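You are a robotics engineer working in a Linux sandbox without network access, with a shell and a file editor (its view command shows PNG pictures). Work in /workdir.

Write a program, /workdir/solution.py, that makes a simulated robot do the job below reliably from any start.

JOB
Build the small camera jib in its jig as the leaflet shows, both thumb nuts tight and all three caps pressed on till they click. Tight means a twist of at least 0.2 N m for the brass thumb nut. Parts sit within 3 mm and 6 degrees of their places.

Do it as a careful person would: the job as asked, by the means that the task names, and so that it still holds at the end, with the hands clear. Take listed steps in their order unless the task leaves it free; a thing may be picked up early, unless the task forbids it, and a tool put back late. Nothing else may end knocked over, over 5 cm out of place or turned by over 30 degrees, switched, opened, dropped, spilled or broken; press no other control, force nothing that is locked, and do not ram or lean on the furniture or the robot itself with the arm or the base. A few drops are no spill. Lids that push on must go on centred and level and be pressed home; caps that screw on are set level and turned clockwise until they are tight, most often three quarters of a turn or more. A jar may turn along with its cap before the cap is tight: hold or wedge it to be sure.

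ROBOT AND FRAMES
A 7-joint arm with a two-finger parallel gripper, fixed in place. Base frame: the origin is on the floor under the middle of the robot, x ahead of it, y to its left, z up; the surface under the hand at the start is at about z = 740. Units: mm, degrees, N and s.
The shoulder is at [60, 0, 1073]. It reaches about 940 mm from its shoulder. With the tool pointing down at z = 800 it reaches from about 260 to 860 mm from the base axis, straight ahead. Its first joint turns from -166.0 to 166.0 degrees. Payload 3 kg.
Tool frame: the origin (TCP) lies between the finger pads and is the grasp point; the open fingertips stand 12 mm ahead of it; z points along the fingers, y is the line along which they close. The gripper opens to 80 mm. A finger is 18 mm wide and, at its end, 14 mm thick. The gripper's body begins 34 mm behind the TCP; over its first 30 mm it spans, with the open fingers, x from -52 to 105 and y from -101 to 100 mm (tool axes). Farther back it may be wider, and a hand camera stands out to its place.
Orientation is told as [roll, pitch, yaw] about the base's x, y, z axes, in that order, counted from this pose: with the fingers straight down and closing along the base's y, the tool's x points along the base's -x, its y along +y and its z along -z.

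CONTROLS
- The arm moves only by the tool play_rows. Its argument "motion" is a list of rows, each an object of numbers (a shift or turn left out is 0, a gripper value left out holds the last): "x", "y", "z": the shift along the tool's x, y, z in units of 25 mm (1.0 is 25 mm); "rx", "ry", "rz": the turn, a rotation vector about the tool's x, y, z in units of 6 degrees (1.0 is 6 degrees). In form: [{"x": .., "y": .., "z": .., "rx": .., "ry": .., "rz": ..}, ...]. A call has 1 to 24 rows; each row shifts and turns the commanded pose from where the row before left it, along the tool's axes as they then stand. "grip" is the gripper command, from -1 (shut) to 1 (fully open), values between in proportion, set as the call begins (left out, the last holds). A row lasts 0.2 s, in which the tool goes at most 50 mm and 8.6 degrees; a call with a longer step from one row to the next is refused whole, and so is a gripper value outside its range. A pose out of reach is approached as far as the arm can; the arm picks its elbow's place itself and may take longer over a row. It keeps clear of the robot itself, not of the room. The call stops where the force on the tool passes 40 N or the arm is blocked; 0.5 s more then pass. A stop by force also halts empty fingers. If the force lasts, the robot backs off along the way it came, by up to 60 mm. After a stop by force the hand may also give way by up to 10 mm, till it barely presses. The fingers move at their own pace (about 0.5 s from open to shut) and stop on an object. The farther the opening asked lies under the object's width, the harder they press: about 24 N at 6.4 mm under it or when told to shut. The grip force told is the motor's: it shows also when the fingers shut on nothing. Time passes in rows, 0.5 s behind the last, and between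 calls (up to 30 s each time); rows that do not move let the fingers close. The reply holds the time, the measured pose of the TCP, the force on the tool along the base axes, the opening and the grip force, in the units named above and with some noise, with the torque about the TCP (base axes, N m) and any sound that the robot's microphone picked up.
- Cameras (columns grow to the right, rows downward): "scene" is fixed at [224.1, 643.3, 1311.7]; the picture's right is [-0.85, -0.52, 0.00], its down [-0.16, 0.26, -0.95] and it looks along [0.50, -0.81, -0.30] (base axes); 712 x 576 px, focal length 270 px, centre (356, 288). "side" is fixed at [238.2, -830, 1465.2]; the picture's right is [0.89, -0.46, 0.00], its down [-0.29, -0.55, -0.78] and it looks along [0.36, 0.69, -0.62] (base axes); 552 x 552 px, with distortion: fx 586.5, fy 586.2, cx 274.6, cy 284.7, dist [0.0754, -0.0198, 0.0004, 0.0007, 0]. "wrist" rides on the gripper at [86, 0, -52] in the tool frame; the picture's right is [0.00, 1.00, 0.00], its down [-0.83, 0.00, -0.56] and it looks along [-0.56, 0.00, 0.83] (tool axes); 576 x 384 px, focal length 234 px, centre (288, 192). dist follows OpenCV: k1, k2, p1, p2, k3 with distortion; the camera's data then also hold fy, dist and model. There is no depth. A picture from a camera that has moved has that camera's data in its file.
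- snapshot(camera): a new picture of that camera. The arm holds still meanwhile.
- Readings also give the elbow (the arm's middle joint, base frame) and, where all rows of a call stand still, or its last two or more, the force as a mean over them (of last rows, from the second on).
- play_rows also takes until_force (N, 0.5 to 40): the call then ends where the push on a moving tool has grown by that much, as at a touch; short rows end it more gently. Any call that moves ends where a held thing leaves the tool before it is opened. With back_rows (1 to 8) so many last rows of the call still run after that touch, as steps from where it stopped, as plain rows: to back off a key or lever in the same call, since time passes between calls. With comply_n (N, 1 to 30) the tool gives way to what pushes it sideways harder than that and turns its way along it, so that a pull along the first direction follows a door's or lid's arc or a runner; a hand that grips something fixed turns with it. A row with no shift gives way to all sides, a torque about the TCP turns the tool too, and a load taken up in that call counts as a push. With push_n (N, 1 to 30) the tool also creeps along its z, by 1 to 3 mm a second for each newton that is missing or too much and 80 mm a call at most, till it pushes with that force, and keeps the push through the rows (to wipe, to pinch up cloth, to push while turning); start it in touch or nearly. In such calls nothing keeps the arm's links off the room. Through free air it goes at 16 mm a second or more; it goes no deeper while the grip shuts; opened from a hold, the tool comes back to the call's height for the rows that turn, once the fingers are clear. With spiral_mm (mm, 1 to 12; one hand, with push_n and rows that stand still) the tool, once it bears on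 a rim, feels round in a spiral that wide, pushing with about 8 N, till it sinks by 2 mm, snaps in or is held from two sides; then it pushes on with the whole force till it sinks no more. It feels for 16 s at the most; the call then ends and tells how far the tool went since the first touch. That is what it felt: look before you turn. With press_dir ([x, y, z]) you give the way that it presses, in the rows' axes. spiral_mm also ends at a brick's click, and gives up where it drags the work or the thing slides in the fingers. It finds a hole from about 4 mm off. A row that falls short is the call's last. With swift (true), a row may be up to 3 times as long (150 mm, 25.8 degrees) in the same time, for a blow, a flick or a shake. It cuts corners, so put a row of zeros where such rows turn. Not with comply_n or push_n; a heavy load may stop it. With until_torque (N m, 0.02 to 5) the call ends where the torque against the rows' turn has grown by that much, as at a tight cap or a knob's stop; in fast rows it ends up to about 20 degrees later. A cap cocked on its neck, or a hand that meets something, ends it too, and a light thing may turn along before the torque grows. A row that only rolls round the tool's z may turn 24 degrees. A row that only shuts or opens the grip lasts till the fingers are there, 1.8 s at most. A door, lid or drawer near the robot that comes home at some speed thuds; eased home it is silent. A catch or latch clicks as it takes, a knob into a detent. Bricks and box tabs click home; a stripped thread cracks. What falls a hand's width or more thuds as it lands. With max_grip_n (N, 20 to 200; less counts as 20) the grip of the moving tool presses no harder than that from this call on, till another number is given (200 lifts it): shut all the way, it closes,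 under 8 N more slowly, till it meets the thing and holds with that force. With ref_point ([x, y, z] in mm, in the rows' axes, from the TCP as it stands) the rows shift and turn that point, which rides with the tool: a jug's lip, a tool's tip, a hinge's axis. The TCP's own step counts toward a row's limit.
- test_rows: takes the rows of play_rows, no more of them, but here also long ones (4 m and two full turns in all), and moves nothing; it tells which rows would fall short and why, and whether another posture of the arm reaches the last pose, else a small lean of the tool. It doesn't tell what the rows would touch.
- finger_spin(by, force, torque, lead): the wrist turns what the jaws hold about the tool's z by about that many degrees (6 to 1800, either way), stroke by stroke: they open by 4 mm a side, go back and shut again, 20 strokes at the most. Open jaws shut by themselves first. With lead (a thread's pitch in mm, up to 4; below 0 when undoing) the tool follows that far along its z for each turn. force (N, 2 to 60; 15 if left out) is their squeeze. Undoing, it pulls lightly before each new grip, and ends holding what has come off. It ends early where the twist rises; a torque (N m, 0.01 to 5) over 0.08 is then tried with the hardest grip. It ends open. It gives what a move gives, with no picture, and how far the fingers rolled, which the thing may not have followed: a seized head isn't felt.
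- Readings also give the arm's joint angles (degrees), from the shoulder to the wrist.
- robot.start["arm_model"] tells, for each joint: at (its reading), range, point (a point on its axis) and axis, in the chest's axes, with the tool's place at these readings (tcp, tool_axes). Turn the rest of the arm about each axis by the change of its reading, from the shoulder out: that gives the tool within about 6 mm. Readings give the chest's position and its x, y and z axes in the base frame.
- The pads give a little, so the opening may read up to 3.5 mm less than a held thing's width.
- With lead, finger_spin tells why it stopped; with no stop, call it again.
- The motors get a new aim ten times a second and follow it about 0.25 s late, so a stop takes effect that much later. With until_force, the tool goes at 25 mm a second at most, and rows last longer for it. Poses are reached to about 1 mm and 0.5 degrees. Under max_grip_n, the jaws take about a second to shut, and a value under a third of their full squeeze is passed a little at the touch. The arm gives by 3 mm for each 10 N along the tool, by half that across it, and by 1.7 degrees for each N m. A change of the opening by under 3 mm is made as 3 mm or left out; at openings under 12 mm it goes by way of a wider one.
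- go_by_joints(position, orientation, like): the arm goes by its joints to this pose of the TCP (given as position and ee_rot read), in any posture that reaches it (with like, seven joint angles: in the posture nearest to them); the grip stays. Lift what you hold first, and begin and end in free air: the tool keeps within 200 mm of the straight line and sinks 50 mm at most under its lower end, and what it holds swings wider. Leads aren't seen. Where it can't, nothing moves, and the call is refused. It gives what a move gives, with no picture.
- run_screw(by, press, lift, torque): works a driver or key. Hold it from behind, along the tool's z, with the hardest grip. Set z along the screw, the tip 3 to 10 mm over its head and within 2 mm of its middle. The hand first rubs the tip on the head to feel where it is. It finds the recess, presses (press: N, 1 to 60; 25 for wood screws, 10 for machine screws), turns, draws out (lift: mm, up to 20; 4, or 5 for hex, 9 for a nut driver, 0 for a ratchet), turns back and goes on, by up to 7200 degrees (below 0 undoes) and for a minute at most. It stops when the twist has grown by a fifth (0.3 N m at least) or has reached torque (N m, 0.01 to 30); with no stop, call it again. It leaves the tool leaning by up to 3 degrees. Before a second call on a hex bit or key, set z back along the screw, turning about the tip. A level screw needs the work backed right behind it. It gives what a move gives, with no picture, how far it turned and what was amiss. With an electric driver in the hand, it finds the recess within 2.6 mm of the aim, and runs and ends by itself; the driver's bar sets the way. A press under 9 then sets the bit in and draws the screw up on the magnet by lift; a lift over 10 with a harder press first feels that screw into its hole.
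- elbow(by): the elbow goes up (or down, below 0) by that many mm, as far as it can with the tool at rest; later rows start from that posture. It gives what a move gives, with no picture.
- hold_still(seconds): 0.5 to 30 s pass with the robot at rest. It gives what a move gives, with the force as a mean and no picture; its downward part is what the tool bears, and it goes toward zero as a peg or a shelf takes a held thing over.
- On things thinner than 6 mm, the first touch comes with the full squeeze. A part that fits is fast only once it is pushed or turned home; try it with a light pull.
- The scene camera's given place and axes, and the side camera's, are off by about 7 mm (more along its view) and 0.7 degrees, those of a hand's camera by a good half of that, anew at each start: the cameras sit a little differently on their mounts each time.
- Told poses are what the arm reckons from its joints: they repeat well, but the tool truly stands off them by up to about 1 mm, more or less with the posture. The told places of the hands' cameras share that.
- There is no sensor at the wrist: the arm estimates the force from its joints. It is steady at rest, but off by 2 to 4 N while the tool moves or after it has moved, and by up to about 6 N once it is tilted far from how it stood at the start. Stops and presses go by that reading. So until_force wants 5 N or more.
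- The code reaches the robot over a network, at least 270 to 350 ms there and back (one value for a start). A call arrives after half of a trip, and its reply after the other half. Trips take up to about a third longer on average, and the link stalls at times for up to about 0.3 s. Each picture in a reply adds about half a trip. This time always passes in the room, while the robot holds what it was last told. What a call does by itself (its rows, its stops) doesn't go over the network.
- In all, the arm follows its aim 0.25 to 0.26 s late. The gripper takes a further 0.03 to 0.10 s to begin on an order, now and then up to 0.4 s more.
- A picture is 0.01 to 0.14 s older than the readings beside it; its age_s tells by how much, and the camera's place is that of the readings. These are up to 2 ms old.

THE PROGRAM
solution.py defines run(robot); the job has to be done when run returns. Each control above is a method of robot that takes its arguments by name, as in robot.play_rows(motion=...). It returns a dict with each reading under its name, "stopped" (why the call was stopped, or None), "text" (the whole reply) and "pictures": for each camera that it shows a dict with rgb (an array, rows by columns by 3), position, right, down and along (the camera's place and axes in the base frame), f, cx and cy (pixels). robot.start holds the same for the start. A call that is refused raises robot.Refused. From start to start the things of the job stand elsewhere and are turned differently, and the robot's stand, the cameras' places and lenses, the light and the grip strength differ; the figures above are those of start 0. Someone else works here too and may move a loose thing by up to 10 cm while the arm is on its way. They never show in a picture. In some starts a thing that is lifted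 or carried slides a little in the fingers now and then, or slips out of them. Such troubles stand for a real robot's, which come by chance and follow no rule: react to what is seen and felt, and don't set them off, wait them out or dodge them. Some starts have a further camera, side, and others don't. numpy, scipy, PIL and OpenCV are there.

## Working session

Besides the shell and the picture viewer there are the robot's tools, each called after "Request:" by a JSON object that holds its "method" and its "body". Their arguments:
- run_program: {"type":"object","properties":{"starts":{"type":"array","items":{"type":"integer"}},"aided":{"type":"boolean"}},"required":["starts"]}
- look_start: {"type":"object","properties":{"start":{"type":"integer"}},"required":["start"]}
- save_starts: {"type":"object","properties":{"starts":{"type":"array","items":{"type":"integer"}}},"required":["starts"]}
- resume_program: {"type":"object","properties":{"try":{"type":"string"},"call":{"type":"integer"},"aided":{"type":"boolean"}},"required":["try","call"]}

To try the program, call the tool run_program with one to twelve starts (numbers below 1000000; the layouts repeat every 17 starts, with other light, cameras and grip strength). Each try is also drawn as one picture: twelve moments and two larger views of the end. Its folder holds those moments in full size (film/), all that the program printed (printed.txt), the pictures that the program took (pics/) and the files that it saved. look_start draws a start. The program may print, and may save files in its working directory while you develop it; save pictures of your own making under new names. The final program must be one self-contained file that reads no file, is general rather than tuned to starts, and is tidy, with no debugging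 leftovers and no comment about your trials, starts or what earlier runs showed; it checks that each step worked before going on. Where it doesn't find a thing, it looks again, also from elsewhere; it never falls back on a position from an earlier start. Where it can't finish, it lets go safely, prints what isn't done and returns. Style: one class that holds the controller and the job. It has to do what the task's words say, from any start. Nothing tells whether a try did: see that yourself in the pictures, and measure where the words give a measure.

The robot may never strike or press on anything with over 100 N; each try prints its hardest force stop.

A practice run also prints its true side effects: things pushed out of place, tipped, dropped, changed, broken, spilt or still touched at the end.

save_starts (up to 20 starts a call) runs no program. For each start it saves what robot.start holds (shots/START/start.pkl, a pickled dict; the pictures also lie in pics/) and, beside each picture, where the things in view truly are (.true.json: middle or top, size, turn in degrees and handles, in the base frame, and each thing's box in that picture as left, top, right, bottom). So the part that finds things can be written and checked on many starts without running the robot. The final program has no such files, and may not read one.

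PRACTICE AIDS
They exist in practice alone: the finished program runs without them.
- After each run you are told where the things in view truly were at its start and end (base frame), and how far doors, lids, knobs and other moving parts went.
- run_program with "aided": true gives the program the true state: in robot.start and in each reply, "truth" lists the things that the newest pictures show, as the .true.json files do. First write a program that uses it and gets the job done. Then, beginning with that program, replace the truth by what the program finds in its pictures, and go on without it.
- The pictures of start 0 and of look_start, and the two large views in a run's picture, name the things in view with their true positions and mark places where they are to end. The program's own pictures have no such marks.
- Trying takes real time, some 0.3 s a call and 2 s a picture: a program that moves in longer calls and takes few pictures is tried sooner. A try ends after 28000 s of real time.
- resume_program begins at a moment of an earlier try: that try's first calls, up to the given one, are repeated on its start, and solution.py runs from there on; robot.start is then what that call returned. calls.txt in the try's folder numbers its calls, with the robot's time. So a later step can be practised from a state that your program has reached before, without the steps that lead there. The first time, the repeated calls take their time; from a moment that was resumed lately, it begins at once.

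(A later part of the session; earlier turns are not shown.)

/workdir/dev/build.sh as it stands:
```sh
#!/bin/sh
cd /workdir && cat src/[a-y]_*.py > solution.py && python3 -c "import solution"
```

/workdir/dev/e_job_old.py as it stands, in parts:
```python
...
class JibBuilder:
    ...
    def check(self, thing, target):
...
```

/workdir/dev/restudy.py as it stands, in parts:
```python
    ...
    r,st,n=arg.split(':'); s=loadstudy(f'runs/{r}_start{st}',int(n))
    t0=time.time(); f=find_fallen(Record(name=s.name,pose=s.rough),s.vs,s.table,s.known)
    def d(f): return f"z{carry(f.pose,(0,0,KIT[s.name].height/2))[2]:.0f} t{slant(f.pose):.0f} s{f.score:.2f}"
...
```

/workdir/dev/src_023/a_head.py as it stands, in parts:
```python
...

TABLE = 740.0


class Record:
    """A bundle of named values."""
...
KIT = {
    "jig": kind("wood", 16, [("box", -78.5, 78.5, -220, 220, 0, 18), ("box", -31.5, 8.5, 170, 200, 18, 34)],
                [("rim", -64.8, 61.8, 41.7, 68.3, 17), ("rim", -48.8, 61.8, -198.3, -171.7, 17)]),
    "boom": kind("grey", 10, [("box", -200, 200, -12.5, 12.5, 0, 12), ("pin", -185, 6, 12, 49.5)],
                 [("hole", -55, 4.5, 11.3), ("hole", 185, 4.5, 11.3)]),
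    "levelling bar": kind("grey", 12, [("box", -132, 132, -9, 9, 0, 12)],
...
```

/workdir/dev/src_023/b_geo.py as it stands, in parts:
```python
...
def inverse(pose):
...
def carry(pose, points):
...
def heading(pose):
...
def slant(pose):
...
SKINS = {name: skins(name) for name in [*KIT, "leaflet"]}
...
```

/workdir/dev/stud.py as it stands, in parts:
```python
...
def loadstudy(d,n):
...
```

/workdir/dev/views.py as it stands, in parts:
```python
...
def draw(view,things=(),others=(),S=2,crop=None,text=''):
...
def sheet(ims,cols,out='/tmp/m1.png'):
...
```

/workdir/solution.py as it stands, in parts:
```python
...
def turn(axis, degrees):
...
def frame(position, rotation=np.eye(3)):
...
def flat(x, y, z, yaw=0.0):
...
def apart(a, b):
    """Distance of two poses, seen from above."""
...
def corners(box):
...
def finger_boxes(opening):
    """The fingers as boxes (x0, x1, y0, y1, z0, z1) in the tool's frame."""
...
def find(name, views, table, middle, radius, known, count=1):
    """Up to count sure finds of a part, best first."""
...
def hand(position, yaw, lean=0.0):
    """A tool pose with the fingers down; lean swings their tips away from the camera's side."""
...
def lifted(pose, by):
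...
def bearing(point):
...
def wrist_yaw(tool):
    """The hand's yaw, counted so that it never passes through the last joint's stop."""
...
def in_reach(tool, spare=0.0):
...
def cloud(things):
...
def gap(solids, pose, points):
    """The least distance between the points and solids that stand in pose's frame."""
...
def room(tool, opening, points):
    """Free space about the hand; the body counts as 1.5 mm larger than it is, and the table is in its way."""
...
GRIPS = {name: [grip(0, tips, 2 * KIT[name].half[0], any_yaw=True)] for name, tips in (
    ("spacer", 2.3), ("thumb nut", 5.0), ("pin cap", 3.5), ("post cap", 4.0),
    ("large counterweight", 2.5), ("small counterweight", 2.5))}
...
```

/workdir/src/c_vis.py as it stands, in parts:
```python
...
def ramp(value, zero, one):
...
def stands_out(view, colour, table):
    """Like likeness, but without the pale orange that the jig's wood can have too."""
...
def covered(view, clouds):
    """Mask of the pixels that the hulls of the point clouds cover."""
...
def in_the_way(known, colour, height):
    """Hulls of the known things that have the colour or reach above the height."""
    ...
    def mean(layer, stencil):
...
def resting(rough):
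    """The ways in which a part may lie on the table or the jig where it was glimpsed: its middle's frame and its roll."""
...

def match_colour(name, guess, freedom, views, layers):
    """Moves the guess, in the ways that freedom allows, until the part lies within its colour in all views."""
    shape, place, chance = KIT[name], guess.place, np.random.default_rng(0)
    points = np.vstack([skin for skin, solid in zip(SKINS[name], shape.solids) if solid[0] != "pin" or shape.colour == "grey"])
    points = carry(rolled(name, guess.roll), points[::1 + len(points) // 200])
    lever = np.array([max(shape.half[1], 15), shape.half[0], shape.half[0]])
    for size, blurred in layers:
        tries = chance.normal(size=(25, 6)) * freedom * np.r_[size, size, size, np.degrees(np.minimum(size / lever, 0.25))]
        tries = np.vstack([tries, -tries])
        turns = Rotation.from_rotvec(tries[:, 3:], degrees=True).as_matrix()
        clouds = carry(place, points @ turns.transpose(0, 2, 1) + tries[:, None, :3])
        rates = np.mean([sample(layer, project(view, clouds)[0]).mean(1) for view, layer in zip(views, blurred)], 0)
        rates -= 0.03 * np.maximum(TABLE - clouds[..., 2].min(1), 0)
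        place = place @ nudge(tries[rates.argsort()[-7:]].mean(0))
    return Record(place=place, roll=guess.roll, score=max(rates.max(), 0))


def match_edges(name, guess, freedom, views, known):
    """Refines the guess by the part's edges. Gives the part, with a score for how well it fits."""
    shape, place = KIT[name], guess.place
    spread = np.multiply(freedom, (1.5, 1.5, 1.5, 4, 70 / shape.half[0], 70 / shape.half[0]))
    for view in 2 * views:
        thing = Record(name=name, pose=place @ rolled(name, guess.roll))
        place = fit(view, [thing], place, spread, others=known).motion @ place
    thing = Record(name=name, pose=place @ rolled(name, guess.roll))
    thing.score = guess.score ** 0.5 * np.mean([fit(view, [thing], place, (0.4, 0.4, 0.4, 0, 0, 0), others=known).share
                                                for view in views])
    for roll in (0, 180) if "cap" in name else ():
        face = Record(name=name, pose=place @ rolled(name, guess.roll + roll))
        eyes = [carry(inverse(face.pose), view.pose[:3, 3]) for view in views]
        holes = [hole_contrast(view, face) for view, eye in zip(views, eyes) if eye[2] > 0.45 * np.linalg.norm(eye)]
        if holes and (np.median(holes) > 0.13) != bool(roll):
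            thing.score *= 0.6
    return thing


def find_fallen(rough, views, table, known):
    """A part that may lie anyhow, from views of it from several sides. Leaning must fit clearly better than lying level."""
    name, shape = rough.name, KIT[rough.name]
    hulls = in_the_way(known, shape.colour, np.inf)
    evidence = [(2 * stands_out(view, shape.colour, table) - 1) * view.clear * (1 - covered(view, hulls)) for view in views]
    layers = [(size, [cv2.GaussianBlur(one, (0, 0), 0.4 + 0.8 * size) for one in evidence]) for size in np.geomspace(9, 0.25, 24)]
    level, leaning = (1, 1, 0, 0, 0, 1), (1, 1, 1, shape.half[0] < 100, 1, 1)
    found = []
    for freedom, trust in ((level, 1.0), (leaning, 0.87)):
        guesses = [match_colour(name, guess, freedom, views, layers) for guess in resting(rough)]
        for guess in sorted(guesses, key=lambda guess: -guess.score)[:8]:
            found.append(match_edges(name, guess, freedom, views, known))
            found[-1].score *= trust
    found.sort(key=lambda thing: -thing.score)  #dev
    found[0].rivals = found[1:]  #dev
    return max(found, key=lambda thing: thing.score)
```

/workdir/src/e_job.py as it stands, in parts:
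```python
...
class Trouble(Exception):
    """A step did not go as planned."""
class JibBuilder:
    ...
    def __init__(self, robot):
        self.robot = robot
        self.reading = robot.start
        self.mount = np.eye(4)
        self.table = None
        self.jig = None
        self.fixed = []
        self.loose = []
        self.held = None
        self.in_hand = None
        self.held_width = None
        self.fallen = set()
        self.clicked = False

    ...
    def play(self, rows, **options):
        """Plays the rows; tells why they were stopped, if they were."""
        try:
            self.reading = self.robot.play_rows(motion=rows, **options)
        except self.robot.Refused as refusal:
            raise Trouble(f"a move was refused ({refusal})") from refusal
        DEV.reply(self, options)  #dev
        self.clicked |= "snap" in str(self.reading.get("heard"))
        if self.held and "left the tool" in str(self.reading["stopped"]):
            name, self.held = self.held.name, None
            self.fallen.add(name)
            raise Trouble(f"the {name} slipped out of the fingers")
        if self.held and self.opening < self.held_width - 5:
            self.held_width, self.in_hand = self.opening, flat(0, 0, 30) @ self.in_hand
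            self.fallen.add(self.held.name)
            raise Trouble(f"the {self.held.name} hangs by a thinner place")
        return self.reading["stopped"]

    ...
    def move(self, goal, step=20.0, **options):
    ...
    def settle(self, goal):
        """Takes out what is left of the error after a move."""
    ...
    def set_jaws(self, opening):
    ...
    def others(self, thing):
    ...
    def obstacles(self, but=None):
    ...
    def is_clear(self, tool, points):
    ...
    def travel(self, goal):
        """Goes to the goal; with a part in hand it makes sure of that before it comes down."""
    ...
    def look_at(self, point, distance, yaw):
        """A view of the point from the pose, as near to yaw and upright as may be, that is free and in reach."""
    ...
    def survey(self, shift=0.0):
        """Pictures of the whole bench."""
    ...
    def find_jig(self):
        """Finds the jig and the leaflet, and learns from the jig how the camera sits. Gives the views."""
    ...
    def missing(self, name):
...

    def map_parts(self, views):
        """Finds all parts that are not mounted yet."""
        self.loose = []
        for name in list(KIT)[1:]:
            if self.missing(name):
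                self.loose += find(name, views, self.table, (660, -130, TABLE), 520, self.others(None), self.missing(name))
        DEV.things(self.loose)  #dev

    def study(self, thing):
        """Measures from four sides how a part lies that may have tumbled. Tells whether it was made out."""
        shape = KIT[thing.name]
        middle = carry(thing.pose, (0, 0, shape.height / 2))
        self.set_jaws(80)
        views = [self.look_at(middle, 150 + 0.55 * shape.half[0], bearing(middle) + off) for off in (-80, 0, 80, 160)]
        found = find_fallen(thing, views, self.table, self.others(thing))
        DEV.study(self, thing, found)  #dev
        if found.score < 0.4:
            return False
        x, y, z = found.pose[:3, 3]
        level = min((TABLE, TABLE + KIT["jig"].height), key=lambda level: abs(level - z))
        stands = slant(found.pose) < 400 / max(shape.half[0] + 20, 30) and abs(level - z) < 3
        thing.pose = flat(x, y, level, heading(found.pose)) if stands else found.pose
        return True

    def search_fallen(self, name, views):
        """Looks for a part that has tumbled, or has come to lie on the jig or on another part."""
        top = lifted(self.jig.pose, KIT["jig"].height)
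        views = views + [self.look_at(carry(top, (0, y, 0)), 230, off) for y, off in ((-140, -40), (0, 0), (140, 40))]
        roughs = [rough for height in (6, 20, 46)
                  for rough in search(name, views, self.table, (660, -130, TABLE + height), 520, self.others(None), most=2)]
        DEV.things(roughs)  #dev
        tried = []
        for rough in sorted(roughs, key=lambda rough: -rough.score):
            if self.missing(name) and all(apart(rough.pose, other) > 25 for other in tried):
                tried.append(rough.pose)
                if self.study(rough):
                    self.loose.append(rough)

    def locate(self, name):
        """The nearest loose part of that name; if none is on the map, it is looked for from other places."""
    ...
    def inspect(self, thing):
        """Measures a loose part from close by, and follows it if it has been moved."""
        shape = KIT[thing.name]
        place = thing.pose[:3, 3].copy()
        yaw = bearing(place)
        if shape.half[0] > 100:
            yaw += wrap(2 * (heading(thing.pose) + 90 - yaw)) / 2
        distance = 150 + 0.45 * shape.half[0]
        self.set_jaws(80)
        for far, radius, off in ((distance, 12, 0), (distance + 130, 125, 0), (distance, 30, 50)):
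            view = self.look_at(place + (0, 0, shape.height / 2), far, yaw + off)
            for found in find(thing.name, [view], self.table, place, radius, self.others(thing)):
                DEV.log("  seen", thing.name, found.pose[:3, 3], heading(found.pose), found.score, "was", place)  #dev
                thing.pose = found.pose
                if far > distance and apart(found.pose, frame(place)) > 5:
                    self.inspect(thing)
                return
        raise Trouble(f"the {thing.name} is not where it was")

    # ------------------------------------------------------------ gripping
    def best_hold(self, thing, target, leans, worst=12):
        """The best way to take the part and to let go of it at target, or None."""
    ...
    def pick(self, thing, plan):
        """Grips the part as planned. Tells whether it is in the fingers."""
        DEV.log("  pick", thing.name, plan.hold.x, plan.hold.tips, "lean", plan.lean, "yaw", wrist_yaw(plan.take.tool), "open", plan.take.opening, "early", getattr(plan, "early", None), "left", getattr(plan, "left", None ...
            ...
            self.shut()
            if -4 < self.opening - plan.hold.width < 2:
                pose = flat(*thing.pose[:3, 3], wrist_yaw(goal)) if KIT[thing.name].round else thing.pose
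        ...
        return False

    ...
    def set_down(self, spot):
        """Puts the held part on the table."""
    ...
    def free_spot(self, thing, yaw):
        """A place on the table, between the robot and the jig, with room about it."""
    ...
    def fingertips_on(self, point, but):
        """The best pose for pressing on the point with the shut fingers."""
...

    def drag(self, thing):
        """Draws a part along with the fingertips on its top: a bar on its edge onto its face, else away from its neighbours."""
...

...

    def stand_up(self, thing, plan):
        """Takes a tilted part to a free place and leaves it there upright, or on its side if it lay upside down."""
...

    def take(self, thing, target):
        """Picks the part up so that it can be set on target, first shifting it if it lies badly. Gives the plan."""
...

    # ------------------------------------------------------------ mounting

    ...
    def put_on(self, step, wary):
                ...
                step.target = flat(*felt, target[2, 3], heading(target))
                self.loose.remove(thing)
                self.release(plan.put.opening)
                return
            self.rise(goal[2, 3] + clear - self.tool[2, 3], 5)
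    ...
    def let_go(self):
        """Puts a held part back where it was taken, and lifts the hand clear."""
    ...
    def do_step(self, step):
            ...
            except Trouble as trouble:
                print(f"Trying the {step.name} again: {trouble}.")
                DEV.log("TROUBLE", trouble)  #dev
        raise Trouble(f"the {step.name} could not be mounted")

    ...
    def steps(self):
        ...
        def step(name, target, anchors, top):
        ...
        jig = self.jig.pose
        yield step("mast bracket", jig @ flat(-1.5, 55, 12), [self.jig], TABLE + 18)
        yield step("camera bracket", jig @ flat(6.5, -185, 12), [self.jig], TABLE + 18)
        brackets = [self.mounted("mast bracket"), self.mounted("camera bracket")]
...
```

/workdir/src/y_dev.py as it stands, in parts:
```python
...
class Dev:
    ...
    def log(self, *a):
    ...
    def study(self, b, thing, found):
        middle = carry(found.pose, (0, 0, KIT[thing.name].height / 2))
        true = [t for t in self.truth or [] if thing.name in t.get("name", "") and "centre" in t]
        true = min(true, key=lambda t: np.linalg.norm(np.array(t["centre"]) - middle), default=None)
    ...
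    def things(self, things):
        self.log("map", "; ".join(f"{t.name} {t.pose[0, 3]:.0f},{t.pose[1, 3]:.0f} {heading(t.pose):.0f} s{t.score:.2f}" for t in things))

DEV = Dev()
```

View /tmp/m1.png

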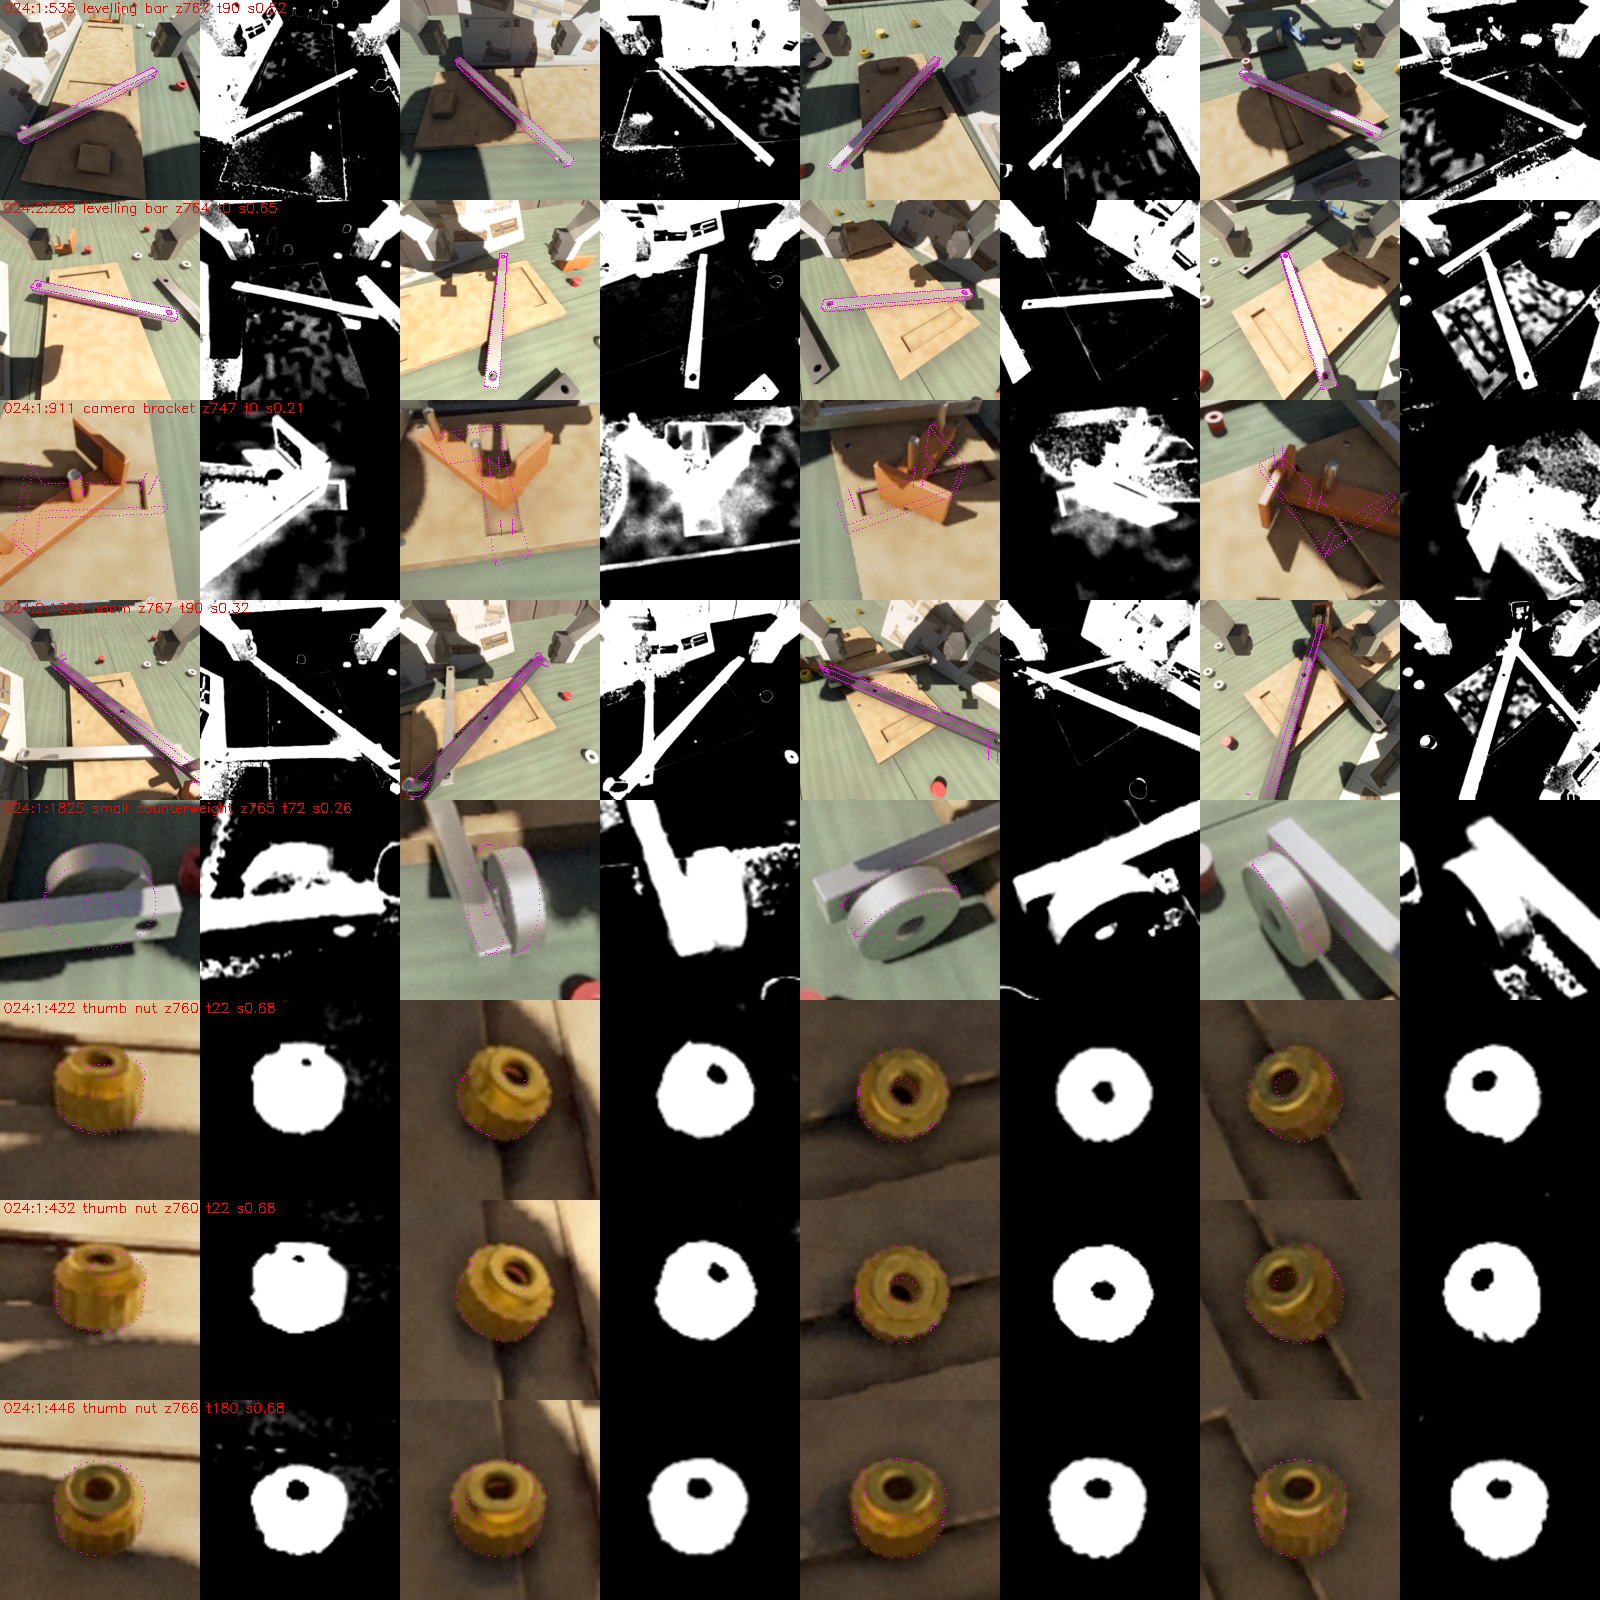

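```bash
cd /workdir; cat > /tmp/v.py <<'E'
import sys; sys.path[:0]=['/workdir/dev']
from stud import *
s=loadstudy('runs/024_start2',1020)
print([t.name for t in s.known], s.rough[:3,3], heading(s.rough), s.true)
rough=Record(name=s.name,pose=s.rough); name=s.name; shape=KIT[name]; views=s.vs
hulls = in_the_way(s.known, shape.colour, np.inf)
evidence = [(2 * stands_out(view, shape.colour, s.table) - 1) * view.clear * (1 - covered(view, hulls)) for view in views]
layers = [(size, [cv2.GaussianBlur(one, (0, 0), 0.4 + 0.8 * size) for one in evidence]) for size in np.geomspace(9, 0.25, 24)]
ims=[]
for g in resting(rough):
    a=match_colour(name,g,(1,1,1,0,1,1),views,layers); b=match_edges(name,a,(1,1,1,0,1,1),views,s.known)
    print(g.roll,a.place[:3,3],round(heading(a.place)),round(slant(a.place),1),round(a.score,2),'->',b.pose[:3,3],round(slant(b.pose),1),round(b.score,2))
    if g.roll==0 and len(ims)<4: ims+=[draw(v,[b],S=1.4) for v in views[:4]]
sheet(ims,2)
E
python /tmp/v.py
```

```text
['jig', 'leaflet', 'mast bracket', 'large counterweight', 'small counterweight', 'post cap', 'thumb nut', 'thumb nut', 'pin cap', 'pin cap', 'spacer', 'spacer', 'spacer', 'spacer'] [ 757.5 -262.5  760. ] -56.911687331195 {'name': 'jib boom', 'centre': [760.0, -273.0, 788.0], 'size': [400.0, 25.0, 50.0], 'yaw': -57.0, 'tilt': 4, 'foot_top_z': [752.0, 823.0]}
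0 [ 771.35 -288.74  760.05] -56 0.3 0.46 -> [ 770.13 -286.77  757.87] 1.4 0.35
0 [ 771.29 -288.75  759.69] -56 0.3 0.46 -> [ 770.14 -286.78  757.87] 1.4 0.35
0 [ 759.45 -265.12  765.17] 123 2.0 0.41 -> [ 756.76 -266.48  759.16] 2.4 0.43
0 [ 761.48 -273.4   764.66] 124 3.6 0.43 -> [ 759.4  -270.16  759.36] 3.7 0.44
90 [ 758.96 -264.75  768.21] -57 2.0 0.68 -> [ 765.83 -259.68  770.99] 90.0 0.31
90 [ 758.94 -264.68  768.15] -57 2.0 0.68 -> [ 767.69 -258.99  767.97] 90.0 0.32
90 [ 761.18 -271.84  768.76] 123 3.2 0.7 -> [ 753.45 -273.37  766.4 ] 90.0 0.29
90 [ 761.2  -271.76  768.76] 123 3.1 0.7 -> [ 750.18 -277.37  763.86] 90.0 0.35
-90 [ 767.57 -282.59  766.83] -56 1.9 0.68 -> [ 756.8  -286.84  765.11] 90.0 0.3
-90 [ 764.62 -278.8   767.3 ] -56 2.3 0.67 -> [ 754.88 -284.48  763.44] 90.0 0.29
-90 [ 762.84 -271.09  769.55] 123 3.1 0.7 -> [ 771.24 -264.52  767.37] 90.0 0.36
-90 [ 762.9  -271.1   769.51] 123 3.1 0.7 -> [ 771.27 -264.57  767.35] 90.0 0.36
```

View /tmp/m1.png

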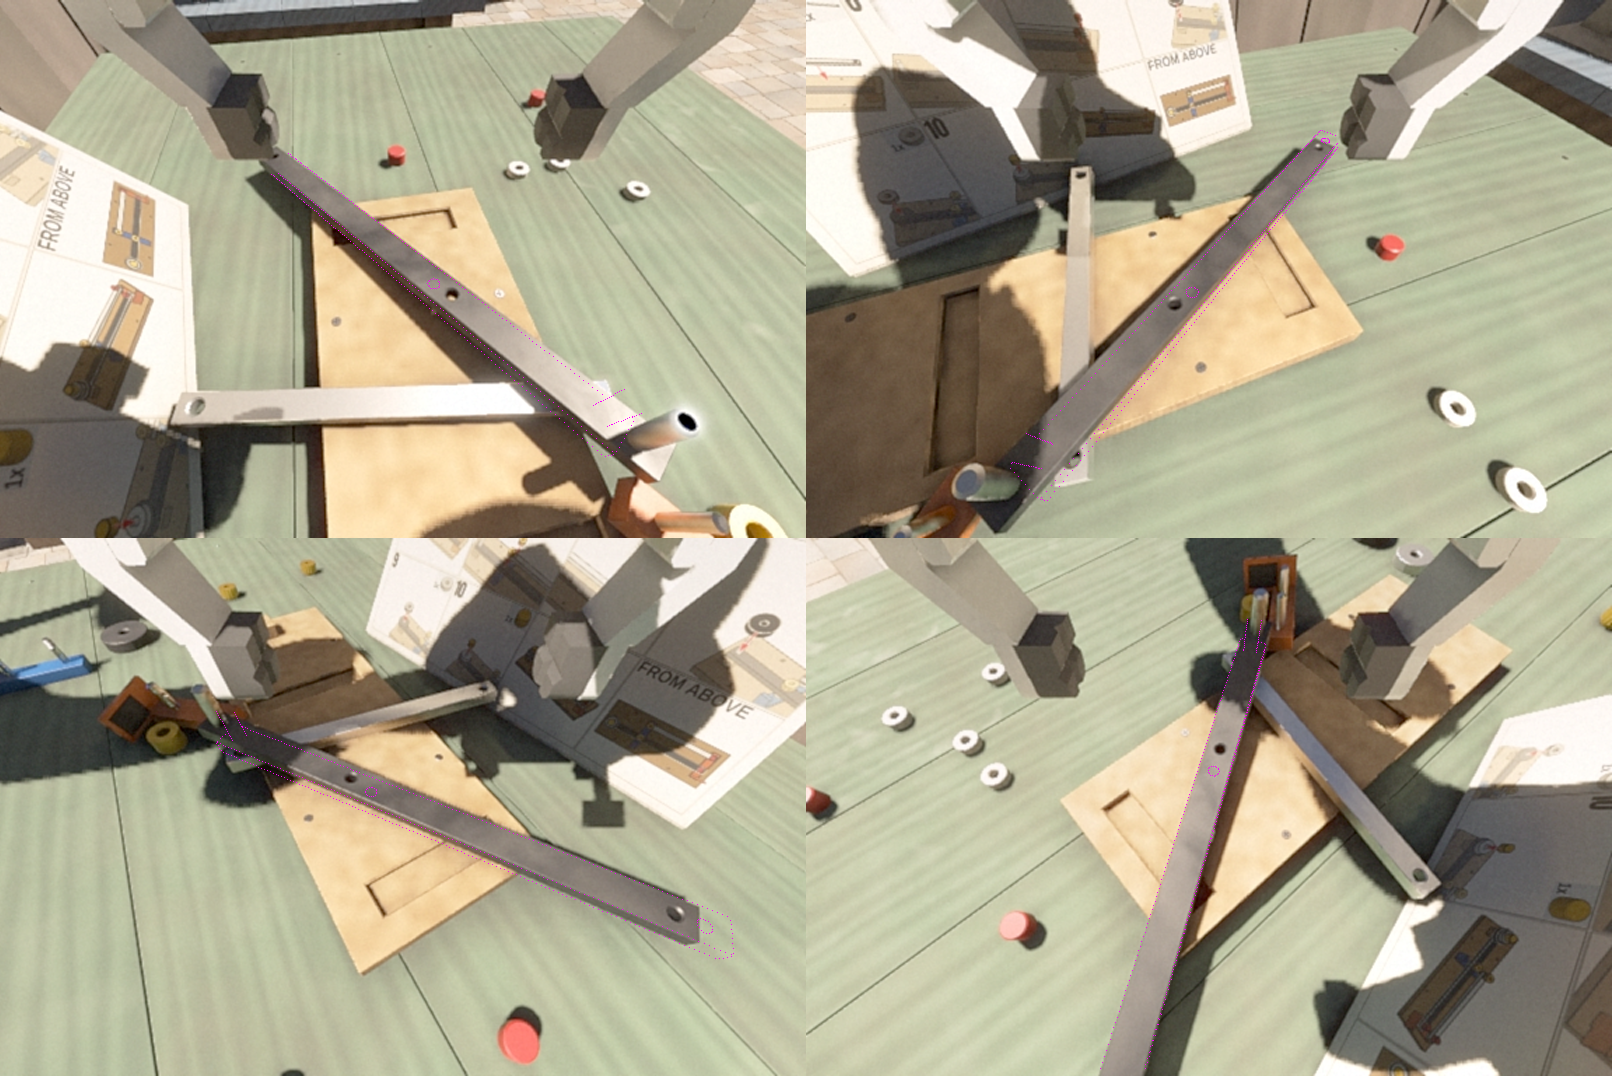

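```bash
cd /workdir; python - <<'E'
p='/workdir/src/c_vis.py'; s=open(p).read()
s=s.replace('''def match_colour(name, guess, freedom, views, layers):''','''def sunk(clouds, jig):
    """How deep each cloud of points lies in the table or in the jig, below its pockets."""
    over_jig = (np.abs(carry(inverse(jig.pose), clouds)[..., :2]) < np.subtract(KIT["jig"].half, 4)).all(-1)
    return np.maximum(TABLE + POCKET * over_jig - clouds[..., 2], 0).max(-1)


def match_colour(name, guess, freedom, views, layers, jig):''')
s=s.replace('''        rates -= 0.03 * np.maximum(TABLE - clouds[..., 2].min(1), 0)
''','''        rates -= 0.04 * sunk(clouds, jig)
''')
s=s.replace("thing.score = guess.score ** 0.5 * np.mean(","thing.score = guess.score ** 0.3 * np.mean(")
s=s.replace("def find_fallen(rough, views, table, known):","def find_fallen(rough, views, table, jig, known):")
s=s.replace('''        guesses = [match_colour(name, guess, freedom, views, layers) for guess in resting(rough)]
        for guess in sorted(guesses, key=lambda guess: -guess.score)[:8]:
            found.append(match_edges(name, guess, freedom, views, known))
            found[-1].score *= trust
''','''        for guess in resting(rough):
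            thing = match_edges(name, match_colour(name, guess, freedom, views, layers, jig), freedom, views, known)
            thing.score *= trust * ramp(sunk(carry(thing.pose, np.vstack(SKINS[name])), jig), 6, 1.5)
            found.append(thing)
''')
open(p,'w').write(s)
p='/workdir/src/a_head.py'; s=open(p).read()
s=s.replace("TABLE = 740.0\n","TABLE = 740.0\nPOCKET = 12.0\n")
open(p,'w').write(s)
E
sed -i 's/s.vs,s.table,s.known)/s.vs,s.table,s.known[0],s.known)/' dev/restudy.py; dev/build.sh;  python dev/restudy.py 024:1:535 024:2:288 024:1:911 024:2:1020 024:1:1825 024:1:422 024:1:432 024:1:446 024:1:280 024:2:154 024:2:872 024:2:206 024:2:227 024:1:65 024:1:97 024:2:66 024:1:1317 024:2:946 024:1:1511 024:2:1045 024:1:402 024:1:412 024:1:526 024:1:1272 024:2:902 024:1:1501
```

```text
024:1:535 levelling bar 2.3s z767 t90 s0.61 | rivals ['z764 t0 s0.32'] true None
024:2:288 levelling bar 2.2s z764 t0 s0.73 | rivals ['z767 t90 s0.29'] true None
024:1:911 camera bracket 6.6s z760 t6 s0.18 | rivals ['z802 t90 s0.17', 'z766 t94 s0.16'] true None
024:2:1020 boom 7.3s z765 t3 s0.57 | rivals ['z768 t90 s0.30', 'z771 t90 s0.29'] true (788.0, 4)
024:1:1825 small counterweight 2.8s z765 t72 s0.30 | rivals ['z762 t90 s0.26', 'z772 t71 s0.26'] true (762.0, 90)
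024:1:422 thumb nut 5.1s z760 t22 s0.51 | rivals ['z766 t180 s0.51', 'z764 t56 s0.44'] true None
024:1:432 thumb nut 5.2s z766 t180 s0.53 | rivals ['z760 t21 s0.51', 'z763 t88 s0.45'] true None
024:1:446 thumb nut 5.1s z766 t180 s0.74 | rivals ['z761 t1 s0.66', 'z765 t41 s0.45'] true None
024:1:280 pin cap 4.5s z747 t180 s0.88 | rivals ['z747 t0 s0.52', 'z750 t90 s0.34'] true (747.0, 180)
024:2:154 pin cap 4.3s z747 t0 s0.78 | rivals ['z747 t180 s0.47', 'z750 t90 s0.28'] true (747.0, 0)
024:2:872 post cap 4.7s z748 t180 s0.82 | rivals ['z748 t0 s0.49', 'z754 t90 s0.38'] true (748.0, 180)
024:2:206 thumb nut 5.7s z748 t180 s0.68 | rivals ['z748 t0 s0.38', 'z753 t90 s0.34'] true (748.0, 180)
024:2:227 thumb nut 5.6s z748 t0 s0.77 | rivals ['z753 t177 s0.42', 'z753 t90 s0.33'] true (748.0, 0)
024:1:65 mast bracket 6.1s z762 t15 s0.57 | rivals ['z765 t0 s0.21', 'z771 t90 s0.21'] true (777.0, 15)
024:1:97 mast bracket 6.2s z747 t0 s0.69 | rivals ['z752 t90 s0.19', 'z753 t90 s0.17'] true (761.0, 0)
024:2:66 mast bracket 6.1s z753 t90 s0.83 | rivals ['z752 t90 s0.55', 'z747 t0 s0.31'] true (752.0, 90)
024:1:1317 spacer 2.4s z744 t0 s0.79 | rivals ['z751 t90 s0.37', 'z751 t90 s0.36'] true (744.0, 180)
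024:2:946 spacer 2.4s z744 t0 s0.74 | rivals ['z751 t90 s0.22', 'z751 t90 s0.21'] true (744.0, 0)
024:1:1511 boom 8.9s z770 t90 s0.62 | rivals ['z770 t90 s0.57', 'z764 t0 s0.38'] true (770.0, 90)
024:2:1045 boom 8.5s z765 t4 s0.57 | rivals ['z778 t90 s0.30', 'z773 t90 s0.30'] true (787.0, 6)
024:1:402 thumb nut 6.1s z748 t0 s0.36 | rivals ['z753 t175 s0.20', 'z753 t90 s0.15'] true None
024:1:412 thumb nut 5.6s z748 t0 s0.15 | rivals ['z750 t171 s0.14', 'z753 t90 s0.10'] true None
024:1:526 levelling bar 2.5s z749 t90 s0.14 | rivals ['z764 t0 s0.10', 'z829 t90 s0.09'] true None
024:1:1272 post cap 5.3s z748 t180 s0.36 | rivals ['z754 t90 s0.30', 'z754 t90 s0.29'] true None
024:2:902 post cap 4.8s z748 t180 s0.37 | rivals ['z754 t90 s0.29', 'z754 t90 s0.25'] true (748.0, 180)
024:1:1501 boom 9.8s z758 t90 s0.24 | rivals ['z752 t90 s0.21', 'z751 t0 s0.19'] true (770.0, 90)
```

```bash
cd /workdir; python - <<'E'
p='/workdir/src/e_job.py'; s=open(p).read()
def rep(a,b,n=1):
    global s
    assert s.count(a)>=1,(a,s.count(a)); s=s.replace(a,b)
def block(start,end,new):
    global s
    i=s.index(start); j=s.index(end,i); s=s[:i]+new+s[j:]
rep("self.fallen = set()","self.doubtful = set()")
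rep('''            name, self.held = self.held.name, None
            self.fallen.add(name)
            raise Trouble(f"the {name} slipped out of the fingers")
''','''            thing, self.held = self.held, None
            self.loose.remove(thing)
            raise Trouble(f"the {thing.name} slipped out of the fingers")
''')
rep('''            self.fallen.add(self.held.name)
''','')
block('    def map_parts(self, views):','    def study(self, thing):','''    def map_parts(self, views):
        """Finds all parts that are not mounted yet. One that does not show this time stays on the map as it was."""
        before, self.loose = self.loose, []
        for name in list(KIT)[1:]:
            if self.missing(name):
                found = find(name, views, self.table, (660, -130, TABLE), 520, self.others(None), self.missing(name))
                kept = [old for old in before if old.name == name and all(apart(old.pose, new.pose) > 20 for new in found)]
                self.loose += (found + kept)[:self.missing(name)]
        DEV.things(self.loose)  #dev

''')
block('        found = find_fallen(thing, views','    def search_fallen','''        found = find_fallen(thing, views, self.table, self.jig, self.others(thing))
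        DEV.study(self, thing, found)  #dev
        if found.score > 0.43:
            thing.pose = found.pose
        return found.score > 0.43

''')
rep('''            if self.missing(name) and all(apart(rough.pose, other) > 25 for other in tried):''','''            if self.missing(name) and len(tried) < 3 and all(apart(rough.pose, other) > 25 for other in tried):''')
rep('''                return
        raise Trouble(f"the {thing.name} is not where it was")''','''                return
        self.loose.remove(thing)
        raise Trouble(f"the {thing.name} is not where it was")''')
rep('''            if -4 < self.opening - plan.hold.width < 2:''','''            if self.opening > 4 if slant(thing.pose) > 0.5 else -4 < self.opening - plan.hold.width < 2:''')
block('    def drag(self, thing):','    def stand_up(self','''    def drag(self, thing, way, over_rim=False):
        """Draws a part along with the fingertips on its top. With only their edge on its leading rim, it tips over."""
        middle = carry(thing.pose, (0, 0, KIT[thing.name].height / 2))
        body = carry(thing.pose, SKINS[thing.name][0])
        top = np.r_[middle[:2], body[np.linalg.norm(body - middle, axis=1) < 30, 2].max()]
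        tool = self.fingertips_on(top + 2 * way, thing)
        if over_rim:
            tool = frame(way * (np.abs(way @ tool[:3, :2]) @ (9, 14))) @ tool
        DEV.log("  drag", thing.name, way, wrist_yaw(tool), over_rim)  #dev
        self.travel(lifted(tool, 30))
        self.set_jaws(0)
        self.settle(lifted(tool, 10))
        self.move(lifted(tool, -4), 5, until_force=6)
        self.move(frame((18 if over_rim else 30) * way) @ self.tool, 3, push_n=12)
        self.rise(40)
        thing.pose = frame((12 if over_rim else 25) * way) @ thing.pose

    def drag_free(self, thing):
        """Draws a part that lies too close to something else away from it."""
        solids, points = KIT[thing.name].solids, self.obstacles(but=thing)
        ways = [turn("z", angle)[:, 0] for angle in range(0, 360, 15)]
        self.drag(thing, max(ways, key=lambda way: sum(gap(solids, frame(far * way) @ thing.pose, points) for far in (10, 20, 30))))

    def righting_hold(self, thing):
        """The best way to grip a tilted part so that leaning the hand over rights it, as far as that goes; or None."""
        points, own, plans = self.obstacles(but=thing), cloud([thing]), []
        along, across, up = thing.pose[:3, :3].T
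        for hold in GRIPS[thing.name]:
            if hold.any_yaw:
                yaws = np.degrees(np.arctan2(up[1], up[0])) + np.arange(0, 360, 180 if abs(up[2]) < 0.9 else 30)
            else:
                yaws = heading(thing.pose) + np.array([0, 180])
            point = carry(thing.pose, (hold.x, hold.y, hold.tips + (10 if hold.width < 10 else 3)))
            for yaw, lean, aside, rise in itertools.product(yaws, range(-48, 25, 12), (0, -4, 4), (3, 6, 9)):
                ahead = turn("z", yaw)[:, 0]
                swing = np.arctan2(up @ ahead, up[2]) if hold.any_yaw else -np.arctan(along[2] / (along @ ahead))
                last = np.clip(lean + np.degrees(swing), -52, 26)
                left = np.degrees(np.arccos(np.clip((hand(point, yaw, last) @ inverse(hand(point, yaw, lean)))[2, :3] @ up, -1, 1)))
                cost = hold.cost / 2 + left / 2 + (abs(lean) + abs(last)) / 10 + abs(aside) + rise
                take = Record(tool=hand(point + aside * ahead + (0, 0, rise), yaw, lean), opening=hold.width + 16)
                plans.append(Record(cost=cost, hold=hold, lean=last, take=take, left=left))
        for plan in sorted(plans, key=lambda plan: plan.cost):
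            tool, opening = plan.take.tool, plan.take.opening
            tips = min(carry(tool, corners(box))[:, 2].min() for box in finger_boxes(opening)) - TABLE
            if tips > 1.5 and in_reach(tool) and in_reach(lifted(tool, 60), -3):
                if room(tool, opening, points) > 1.5 and room(tool, opening, own) > 1.5:
                    return plan
        return None

''')
block('    def take(self, thing, target):','    # ------------------------------------------------------------ mounting','''    def set_right(self, thing):
        """Does one thing towards getting a tilted part to stand upright on the table."""
        shape, way = KIT[thing.name], -thing.pose[:3, 2] * (1, 1, 0)
        if shape.half[0] > 100 and slant(thing.pose) > 80 and thing.pose[2, 3] < TABLE + 15:
            if all(gap(shape.solids, frame(far * way) @ thing.pose, self.obstacles(but=thing)) > 3 for far in (0, 12, 24)):
                return self.drag(thing, way, over_rim=True)
        plan = self.righting_hold(thing)
        return self.stand_up(thing, plan) if plan else self.drag_free(thing)

    def take(self, thing, target):
        """Picks the part up so that it can be set on target, first shifting it if it lies badly. Gives the plan."""
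        for attempt in range(6):
            if attempt > 1 or thing.name in self.doubtful:
                if not self.study(thing) and slant(thing.pose) > 0.5:
                    self.loose.remove(thing)
                    raise Trouble(f"the {thing.name} is not where it was")
            if slant(thing.pose) > 0.5:
                self.doubtful.add(thing.name)
                self.set_right(thing)
                continue
            self.inspect(thing)
            plan = self.best_hold(thing, target, (0,) if thing.name == "thumb nut" else (0, 3, 6, 12))
            if plan:
                if self.pick(thing, plan):
                    return plan
                continue
            spot = self.free_spot(thing, heading(target))
            plan = self.best_hold(thing, spot, (0, 6, 12, 18, 24, -18, -24, -30, -36, -42, -48), worst=99)
            if not plan:
                self.drag_free(thing)
            elif self.pick(thing, plan):
                self.set_down(spot)
        raise Trouble(f"the {thing.name} cannot be gripped")

''')
rep('''                print(f"Trying the {step.name} again: {trouble}.")
''','''                print(f"Trying the {step.name} again: {trouble}.")
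                self.doubtful.add(step.name)
''')
rep("jig @ flat(-1.5, 55, 12)","jig @ flat(-1.5, 55, POCKET)")
rep("jig @ flat(6.5, -185, 12)","jig @ flat(6.5, -185, POCKET)")
open(p,'w').write(s)

p='/workdir/src/y_dev.py'; s=open(p).read()
rep('''        self.log("map", "; ".join(f"{t.name} {t.pose[0, 3]:.0f},{t.pose[1, 3]:.0f} {heading(t.pose):.0f} s{t.score:.2f}" for t in things))''',
'''        self.log("map", "; ".join(f"{t.name} {t.pose[0, 3]:.0f},{t.pose[1, 3]:.0f},{t.pose[2, 3]:.0f} {heading(t.pose):.0f} s{t.score:.2f}" for t in things))''')
open(p,'w').write(s)
E
cat > dev/tumble.py <<'E'


class Tumbler(JibBuilder):
    """Practice only: drops parts in odd ways and fetches them back."""

    def tumble(self, name, rng):
        thing = self.locate(name)
        home = thing.pose.copy()
        self.doubtful.discard(name)
        plan = self.take(thing, self.free_spot(thing, heading(home)))
        long = KIT[name].half[0] > 100
        where = rng.choice(["table", "edge", "jig"])
        for _ in range(200):
            x = {"table": rng.uniform(-250, -130), "edge": rng.uniform(-90, -70), "jig": rng.uniform(-50, 20)}[where]
            lean = rng.uniform(-8, 8) if long or "bracket" in name else rng.uniform(-50, 20)
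            tool = hand(carry(self.jig.pose, (x, rng.uniform(-150, 150), rng.uniform(75, 100))), rng.uniform(-90, 90), lean)
            if "bracket" in name or long:
                tool = tool @ frame((0, 0, 0), turn("x", rng.choice([-1, 1]) * rng.uniform(25, 45)))
                tool = lifted(tool, 20)
            if in_reach(tool, 10) and self.is_clear(tool, self.obstacles()) and gap(KIT[name].solids, lifted(tool @ self.in_hand, -75), cloud([t for t in self.loose if t is not thing] + self.fixed[1:])) > 25:
                break
        self.travel(tool)
        self.held = None
        self.loose.remove(thing)
        self.doubtful.add(name)
        self.set_jaws(self.opening + 12)
        self.rise(40)
        self.move(hand(self.tool[:3, 3], wrist_yaw(self.tool)))
        DEV.log("DROP", name, where, tool[:3, 3], lean)
        t0 = self.reading["time_s"]
        for attempt in range(2):
            try:
                self.let_go()
                views = self.survey()
                self.map_parts(views)
                if self.missing(name):
                    self.search_fallen(name, views)
                things = [t for t in self.loose if t.name == name]
                if len(things) < KIT[name].count:
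                    raise Trouble("LOST")
                thing = min(things, key=lambda t: apart(t.pose, tool))
                spot = self.free_spot(thing, 90)
                self.take(thing, spot)
                if KIT[name].round or "bracket" in name:
                    points = self.obstacles(but=thing)
                    spots = [flat(x, y, TABLE, 90) for x in range(400, 700, 30) for y in (-480, -440, 230, 270)]
                    spot = max((s for s in spots if in_reach(hand(s[:3, 3], 0), 40)), key=lambda s: gap(KIT[name].solids, s, points))
                self.set_down(spot)
                self.look_at(thing.pose[:3, 3], 170, bearing(thing.pose[:3, 3]))
                true = [t for t in DEV.truth or [] if name.replace("lling", "ling") in t.get("name", "") and "centre" in t]
                true = min(true, key=lambda t: np.linalg.norm(np.array(t["centre"]) - thing.pose[:3, 3]), default={})
                DEV.log("BACK", name, true.get("centre"), true.get("tilt"), "took", self.reading["time_s"] - t0)
                print("back", name, where, true.get("tilt"))
                return True
            except Trouble as trouble:
                DEV.log("TROUBLE", trouble)
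        print("FAILED", name, where)
        DEV.log("FAILED", name)

    def build(self):
        self.map_parts(self.find_jig())
        rng = np.random.default_rng(int(1000 * self.jig.pose[0, 3]))
        fails = 0
        for name in rng.permutation(NAMES):
            try:
                fails += not self.tumble(str(name), rng)
            except Trouble as trouble:
                DEV.log("SETUP TROUBLE", name, trouble)
                fails += 0.5
                try:
                    self.let_go()
                    self.map_parts(self.survey())
                except Trouble as trouble:
                    DEV.log("SETUP TROUBLE", name, trouble)
                    return
            if fails >= 2:
                return


NAMES = ["mast bracket", "pin cap", "thumb nut", "levelling bar", "camera bracket", "post cap", "spacer", "boom", "small counterweight"]


def run(robot):
    Tumbler(robot).build()
E
sed -i 's/if thing.name in t.get("name", "")/if thing.name.replace("lling", "ling") in t.get("name", "")/' src/y_dev.py
cat src/[a-y]_*.py dev/tumble.py > solution.py && python -c "import solution"
```

```text
(no output)
```

Request:
{"method": "run_program", "body": {"starts": [3,4], "aided": true}}

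```text
start 3: the program ran to its end; ended at 1368 s after 614 calls; force stops 0; side effects: none; picture: runs/025_start3/film.png
truly, at the start (base frame, mm): mast bracket middle [831.0, 157.0, 761.0], turned -122.0 degrees; camera bracket middle [750.0, -449.0, 763.0], turned -88.0 degrees; spacer middle [590.0, -294.0, 744.0], turned -99.0 degrees; spacer middle [446.0, -336.0, 744.0], turned -64.0 degrees; spacer middle [522.0, -372.0, 744.0], turned -124.0 degrees; spacer middle [597.0, -443.0, 744.0], turned -107.0 degrees; jib boom middle [535.0, -100.0, 765.0], turned -91.0 degrees; leveling bar middle [627.0, -53.0, 746.0], turned -103.0 degrees; large counterweight middle [473.0, 18.0, 747.0], turned -86.0 degrees; small counterweight middle [686.0, 126.0, 746.0], turned -95.0 degrees; brass thumb nut middle [630.0, 125.0, 748.0], turned -101.0 degrees; pin cap middle [629.0, -516.0, 747.0], turned -92.0 degrees; brass thumb nut middle [822.0, 242.0, 748.0], turned -110.0 degrees; pin cap middle [717.0, -528.0, 747.0], turned -76.0 degrees; post cap middle [537.0, 166.0, 748.0], turned -117.0 degrees
truly, at the end (base frame, mm): mast bracket middle [399.0, 231.0, 761.0], turned 0.0 degrees; camera bracket middle [507.0, -481.0, 763.0], turned 0.0 degrees; spacer middle [588.0, -299.0, 744.0], turned -98.0 degrees; spacer middle [609.0, 270.0, 744.0], turned 137.0 degrees; spacer middle [522.0, -372.0, 744.0], turned -124.0 degrees; spacer middle [597.0, -443.0, 744.0], turned -107.0 degrees; jib boom middle [542.0, -90.0, 765.0], turned 89.0 degrees; leveling bar middle [602.0, -91.0, 746.0], turned -90.0 degrees; large counterweight middle [473.0, 18.0, 747.0], turned -86.0 degrees; small counterweight middle [669.0, 229.0, 746.0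], turned -106.0 degrees; brass thumb nut middle [399.0, -479.0, 748.0], turned 113.0 degrees; pin cap middle [519.0, 268.0, 747.0], turned -125.0 degrees; brass thumb nut middle [822.0, 242.0, 748.0], turned -110.0 degrees; pin cap middle [717.0, -528.0, 747.0], turned -76.0 degrees; post cap middle [537.0, 166.0, 748.0], turned -117.0 degrees
back levelling bar table 0
back mast bracket edge 0
back thumb nut jig 0
back spacer jig 0
back boom jig 0
back pin cap edge 0
back camera bracket table 0
back small counterweight edge 0

start 4: the program ran to its end; ended at 2151 s after 937 calls; force stops 0; side effects: none; picture: runs/025_start4/film.png
truly, at the start (base frame, mm): mast bracket middle [768.0, 141.0, 761.0], turned -116.0 degrees; camera bracket middle [888.0, -312.0, 763.0], turned -107.0 degrees; spacer middle [612.0, -296.0, 744.0], turned -76.0 degrees; spacer middle [695.0, -509.0, 744.0], turned -67.0 degrees; spacer middle [593.0, -365.0, 744.0], turned -85.0 degrees; spacer middle [631.0, -453.0, 744.0], turned -78.0 degrees; jib boom middle [521.0, -147.0, 765.0], turned -98.0 degrees; leveling bar middle [608.0, -65.0, 746.0], turned -97.0 degrees; large counterweight middle [587.0, 145.0, 747.0], turned -110.0 degrees; small counterweight middle [508.0, 105.0, 746.0], turned -83.0 degrees; brass thumb nut middle [738.0, 269.0, 748.0], turned -112.0 degrees; pin cap middle [679.0, -558.0, 747.0], turned -60.0 degrees; brass thumb nut middle [793.0, 248.0, 748.0], turned -96.0 degrees; pin cap middle [691.0, -395.0, 747.0], turned -92.0 degrees; post cap middle [662.0, 224.0, 748.0], turned -110.0 degrees
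truly, at the end (base frame, mm): mast bracket middle [490.0, 270.0, 761.0], turned 0.0 degrees; camera bracket middle [417.0, -480.0, 763.0], turned 0.0 degrees; spacer middle [521.0, -244.0, 744.0], turned -141.0 degrees; spacer middle [695.0, -509.0, 744.0], turned -67.0 degrees; spacer middle [670.0, 271.0, 744.0], turned -26.0 degrees; spacer middle [631.0, -453.0, 744.0], turned -78.0 degrees; jib boom middle [639.0, -32.0, 765.0], turned 86.0 degrees; leveling bar middle [500.0, -250.0, 746.0], turned 90.0 degrees; large counterweight middle [587.0, 145.0, 747.0], turned -110.0 degrees; small counterweight middle [581.0, 268.0, 746.0], turned -157.0 degrees; brass thumb nut middle [401.0, 230.0, 748.0], turned -96.0 degrees; pin cap middle [679.0, -558.0, 747.0], turned -60.0 degrees; brass thumb nut middle [793.0, 248.0, 748.0], turned -96.0 degrees; pin cap middle [521.0, -482.0, 747.0], turned -152.0 degrees; post cap middle [508.0, -37.0, 748.0], turned 165.0 degrees
back camera bracket table 0
FAILED boom edge
back thumb nut jig 0
back levelling bar table 0
back mast bracket jig 0
back spacer edge 0
back pin cap edge 0
back small counterweight table 0
```

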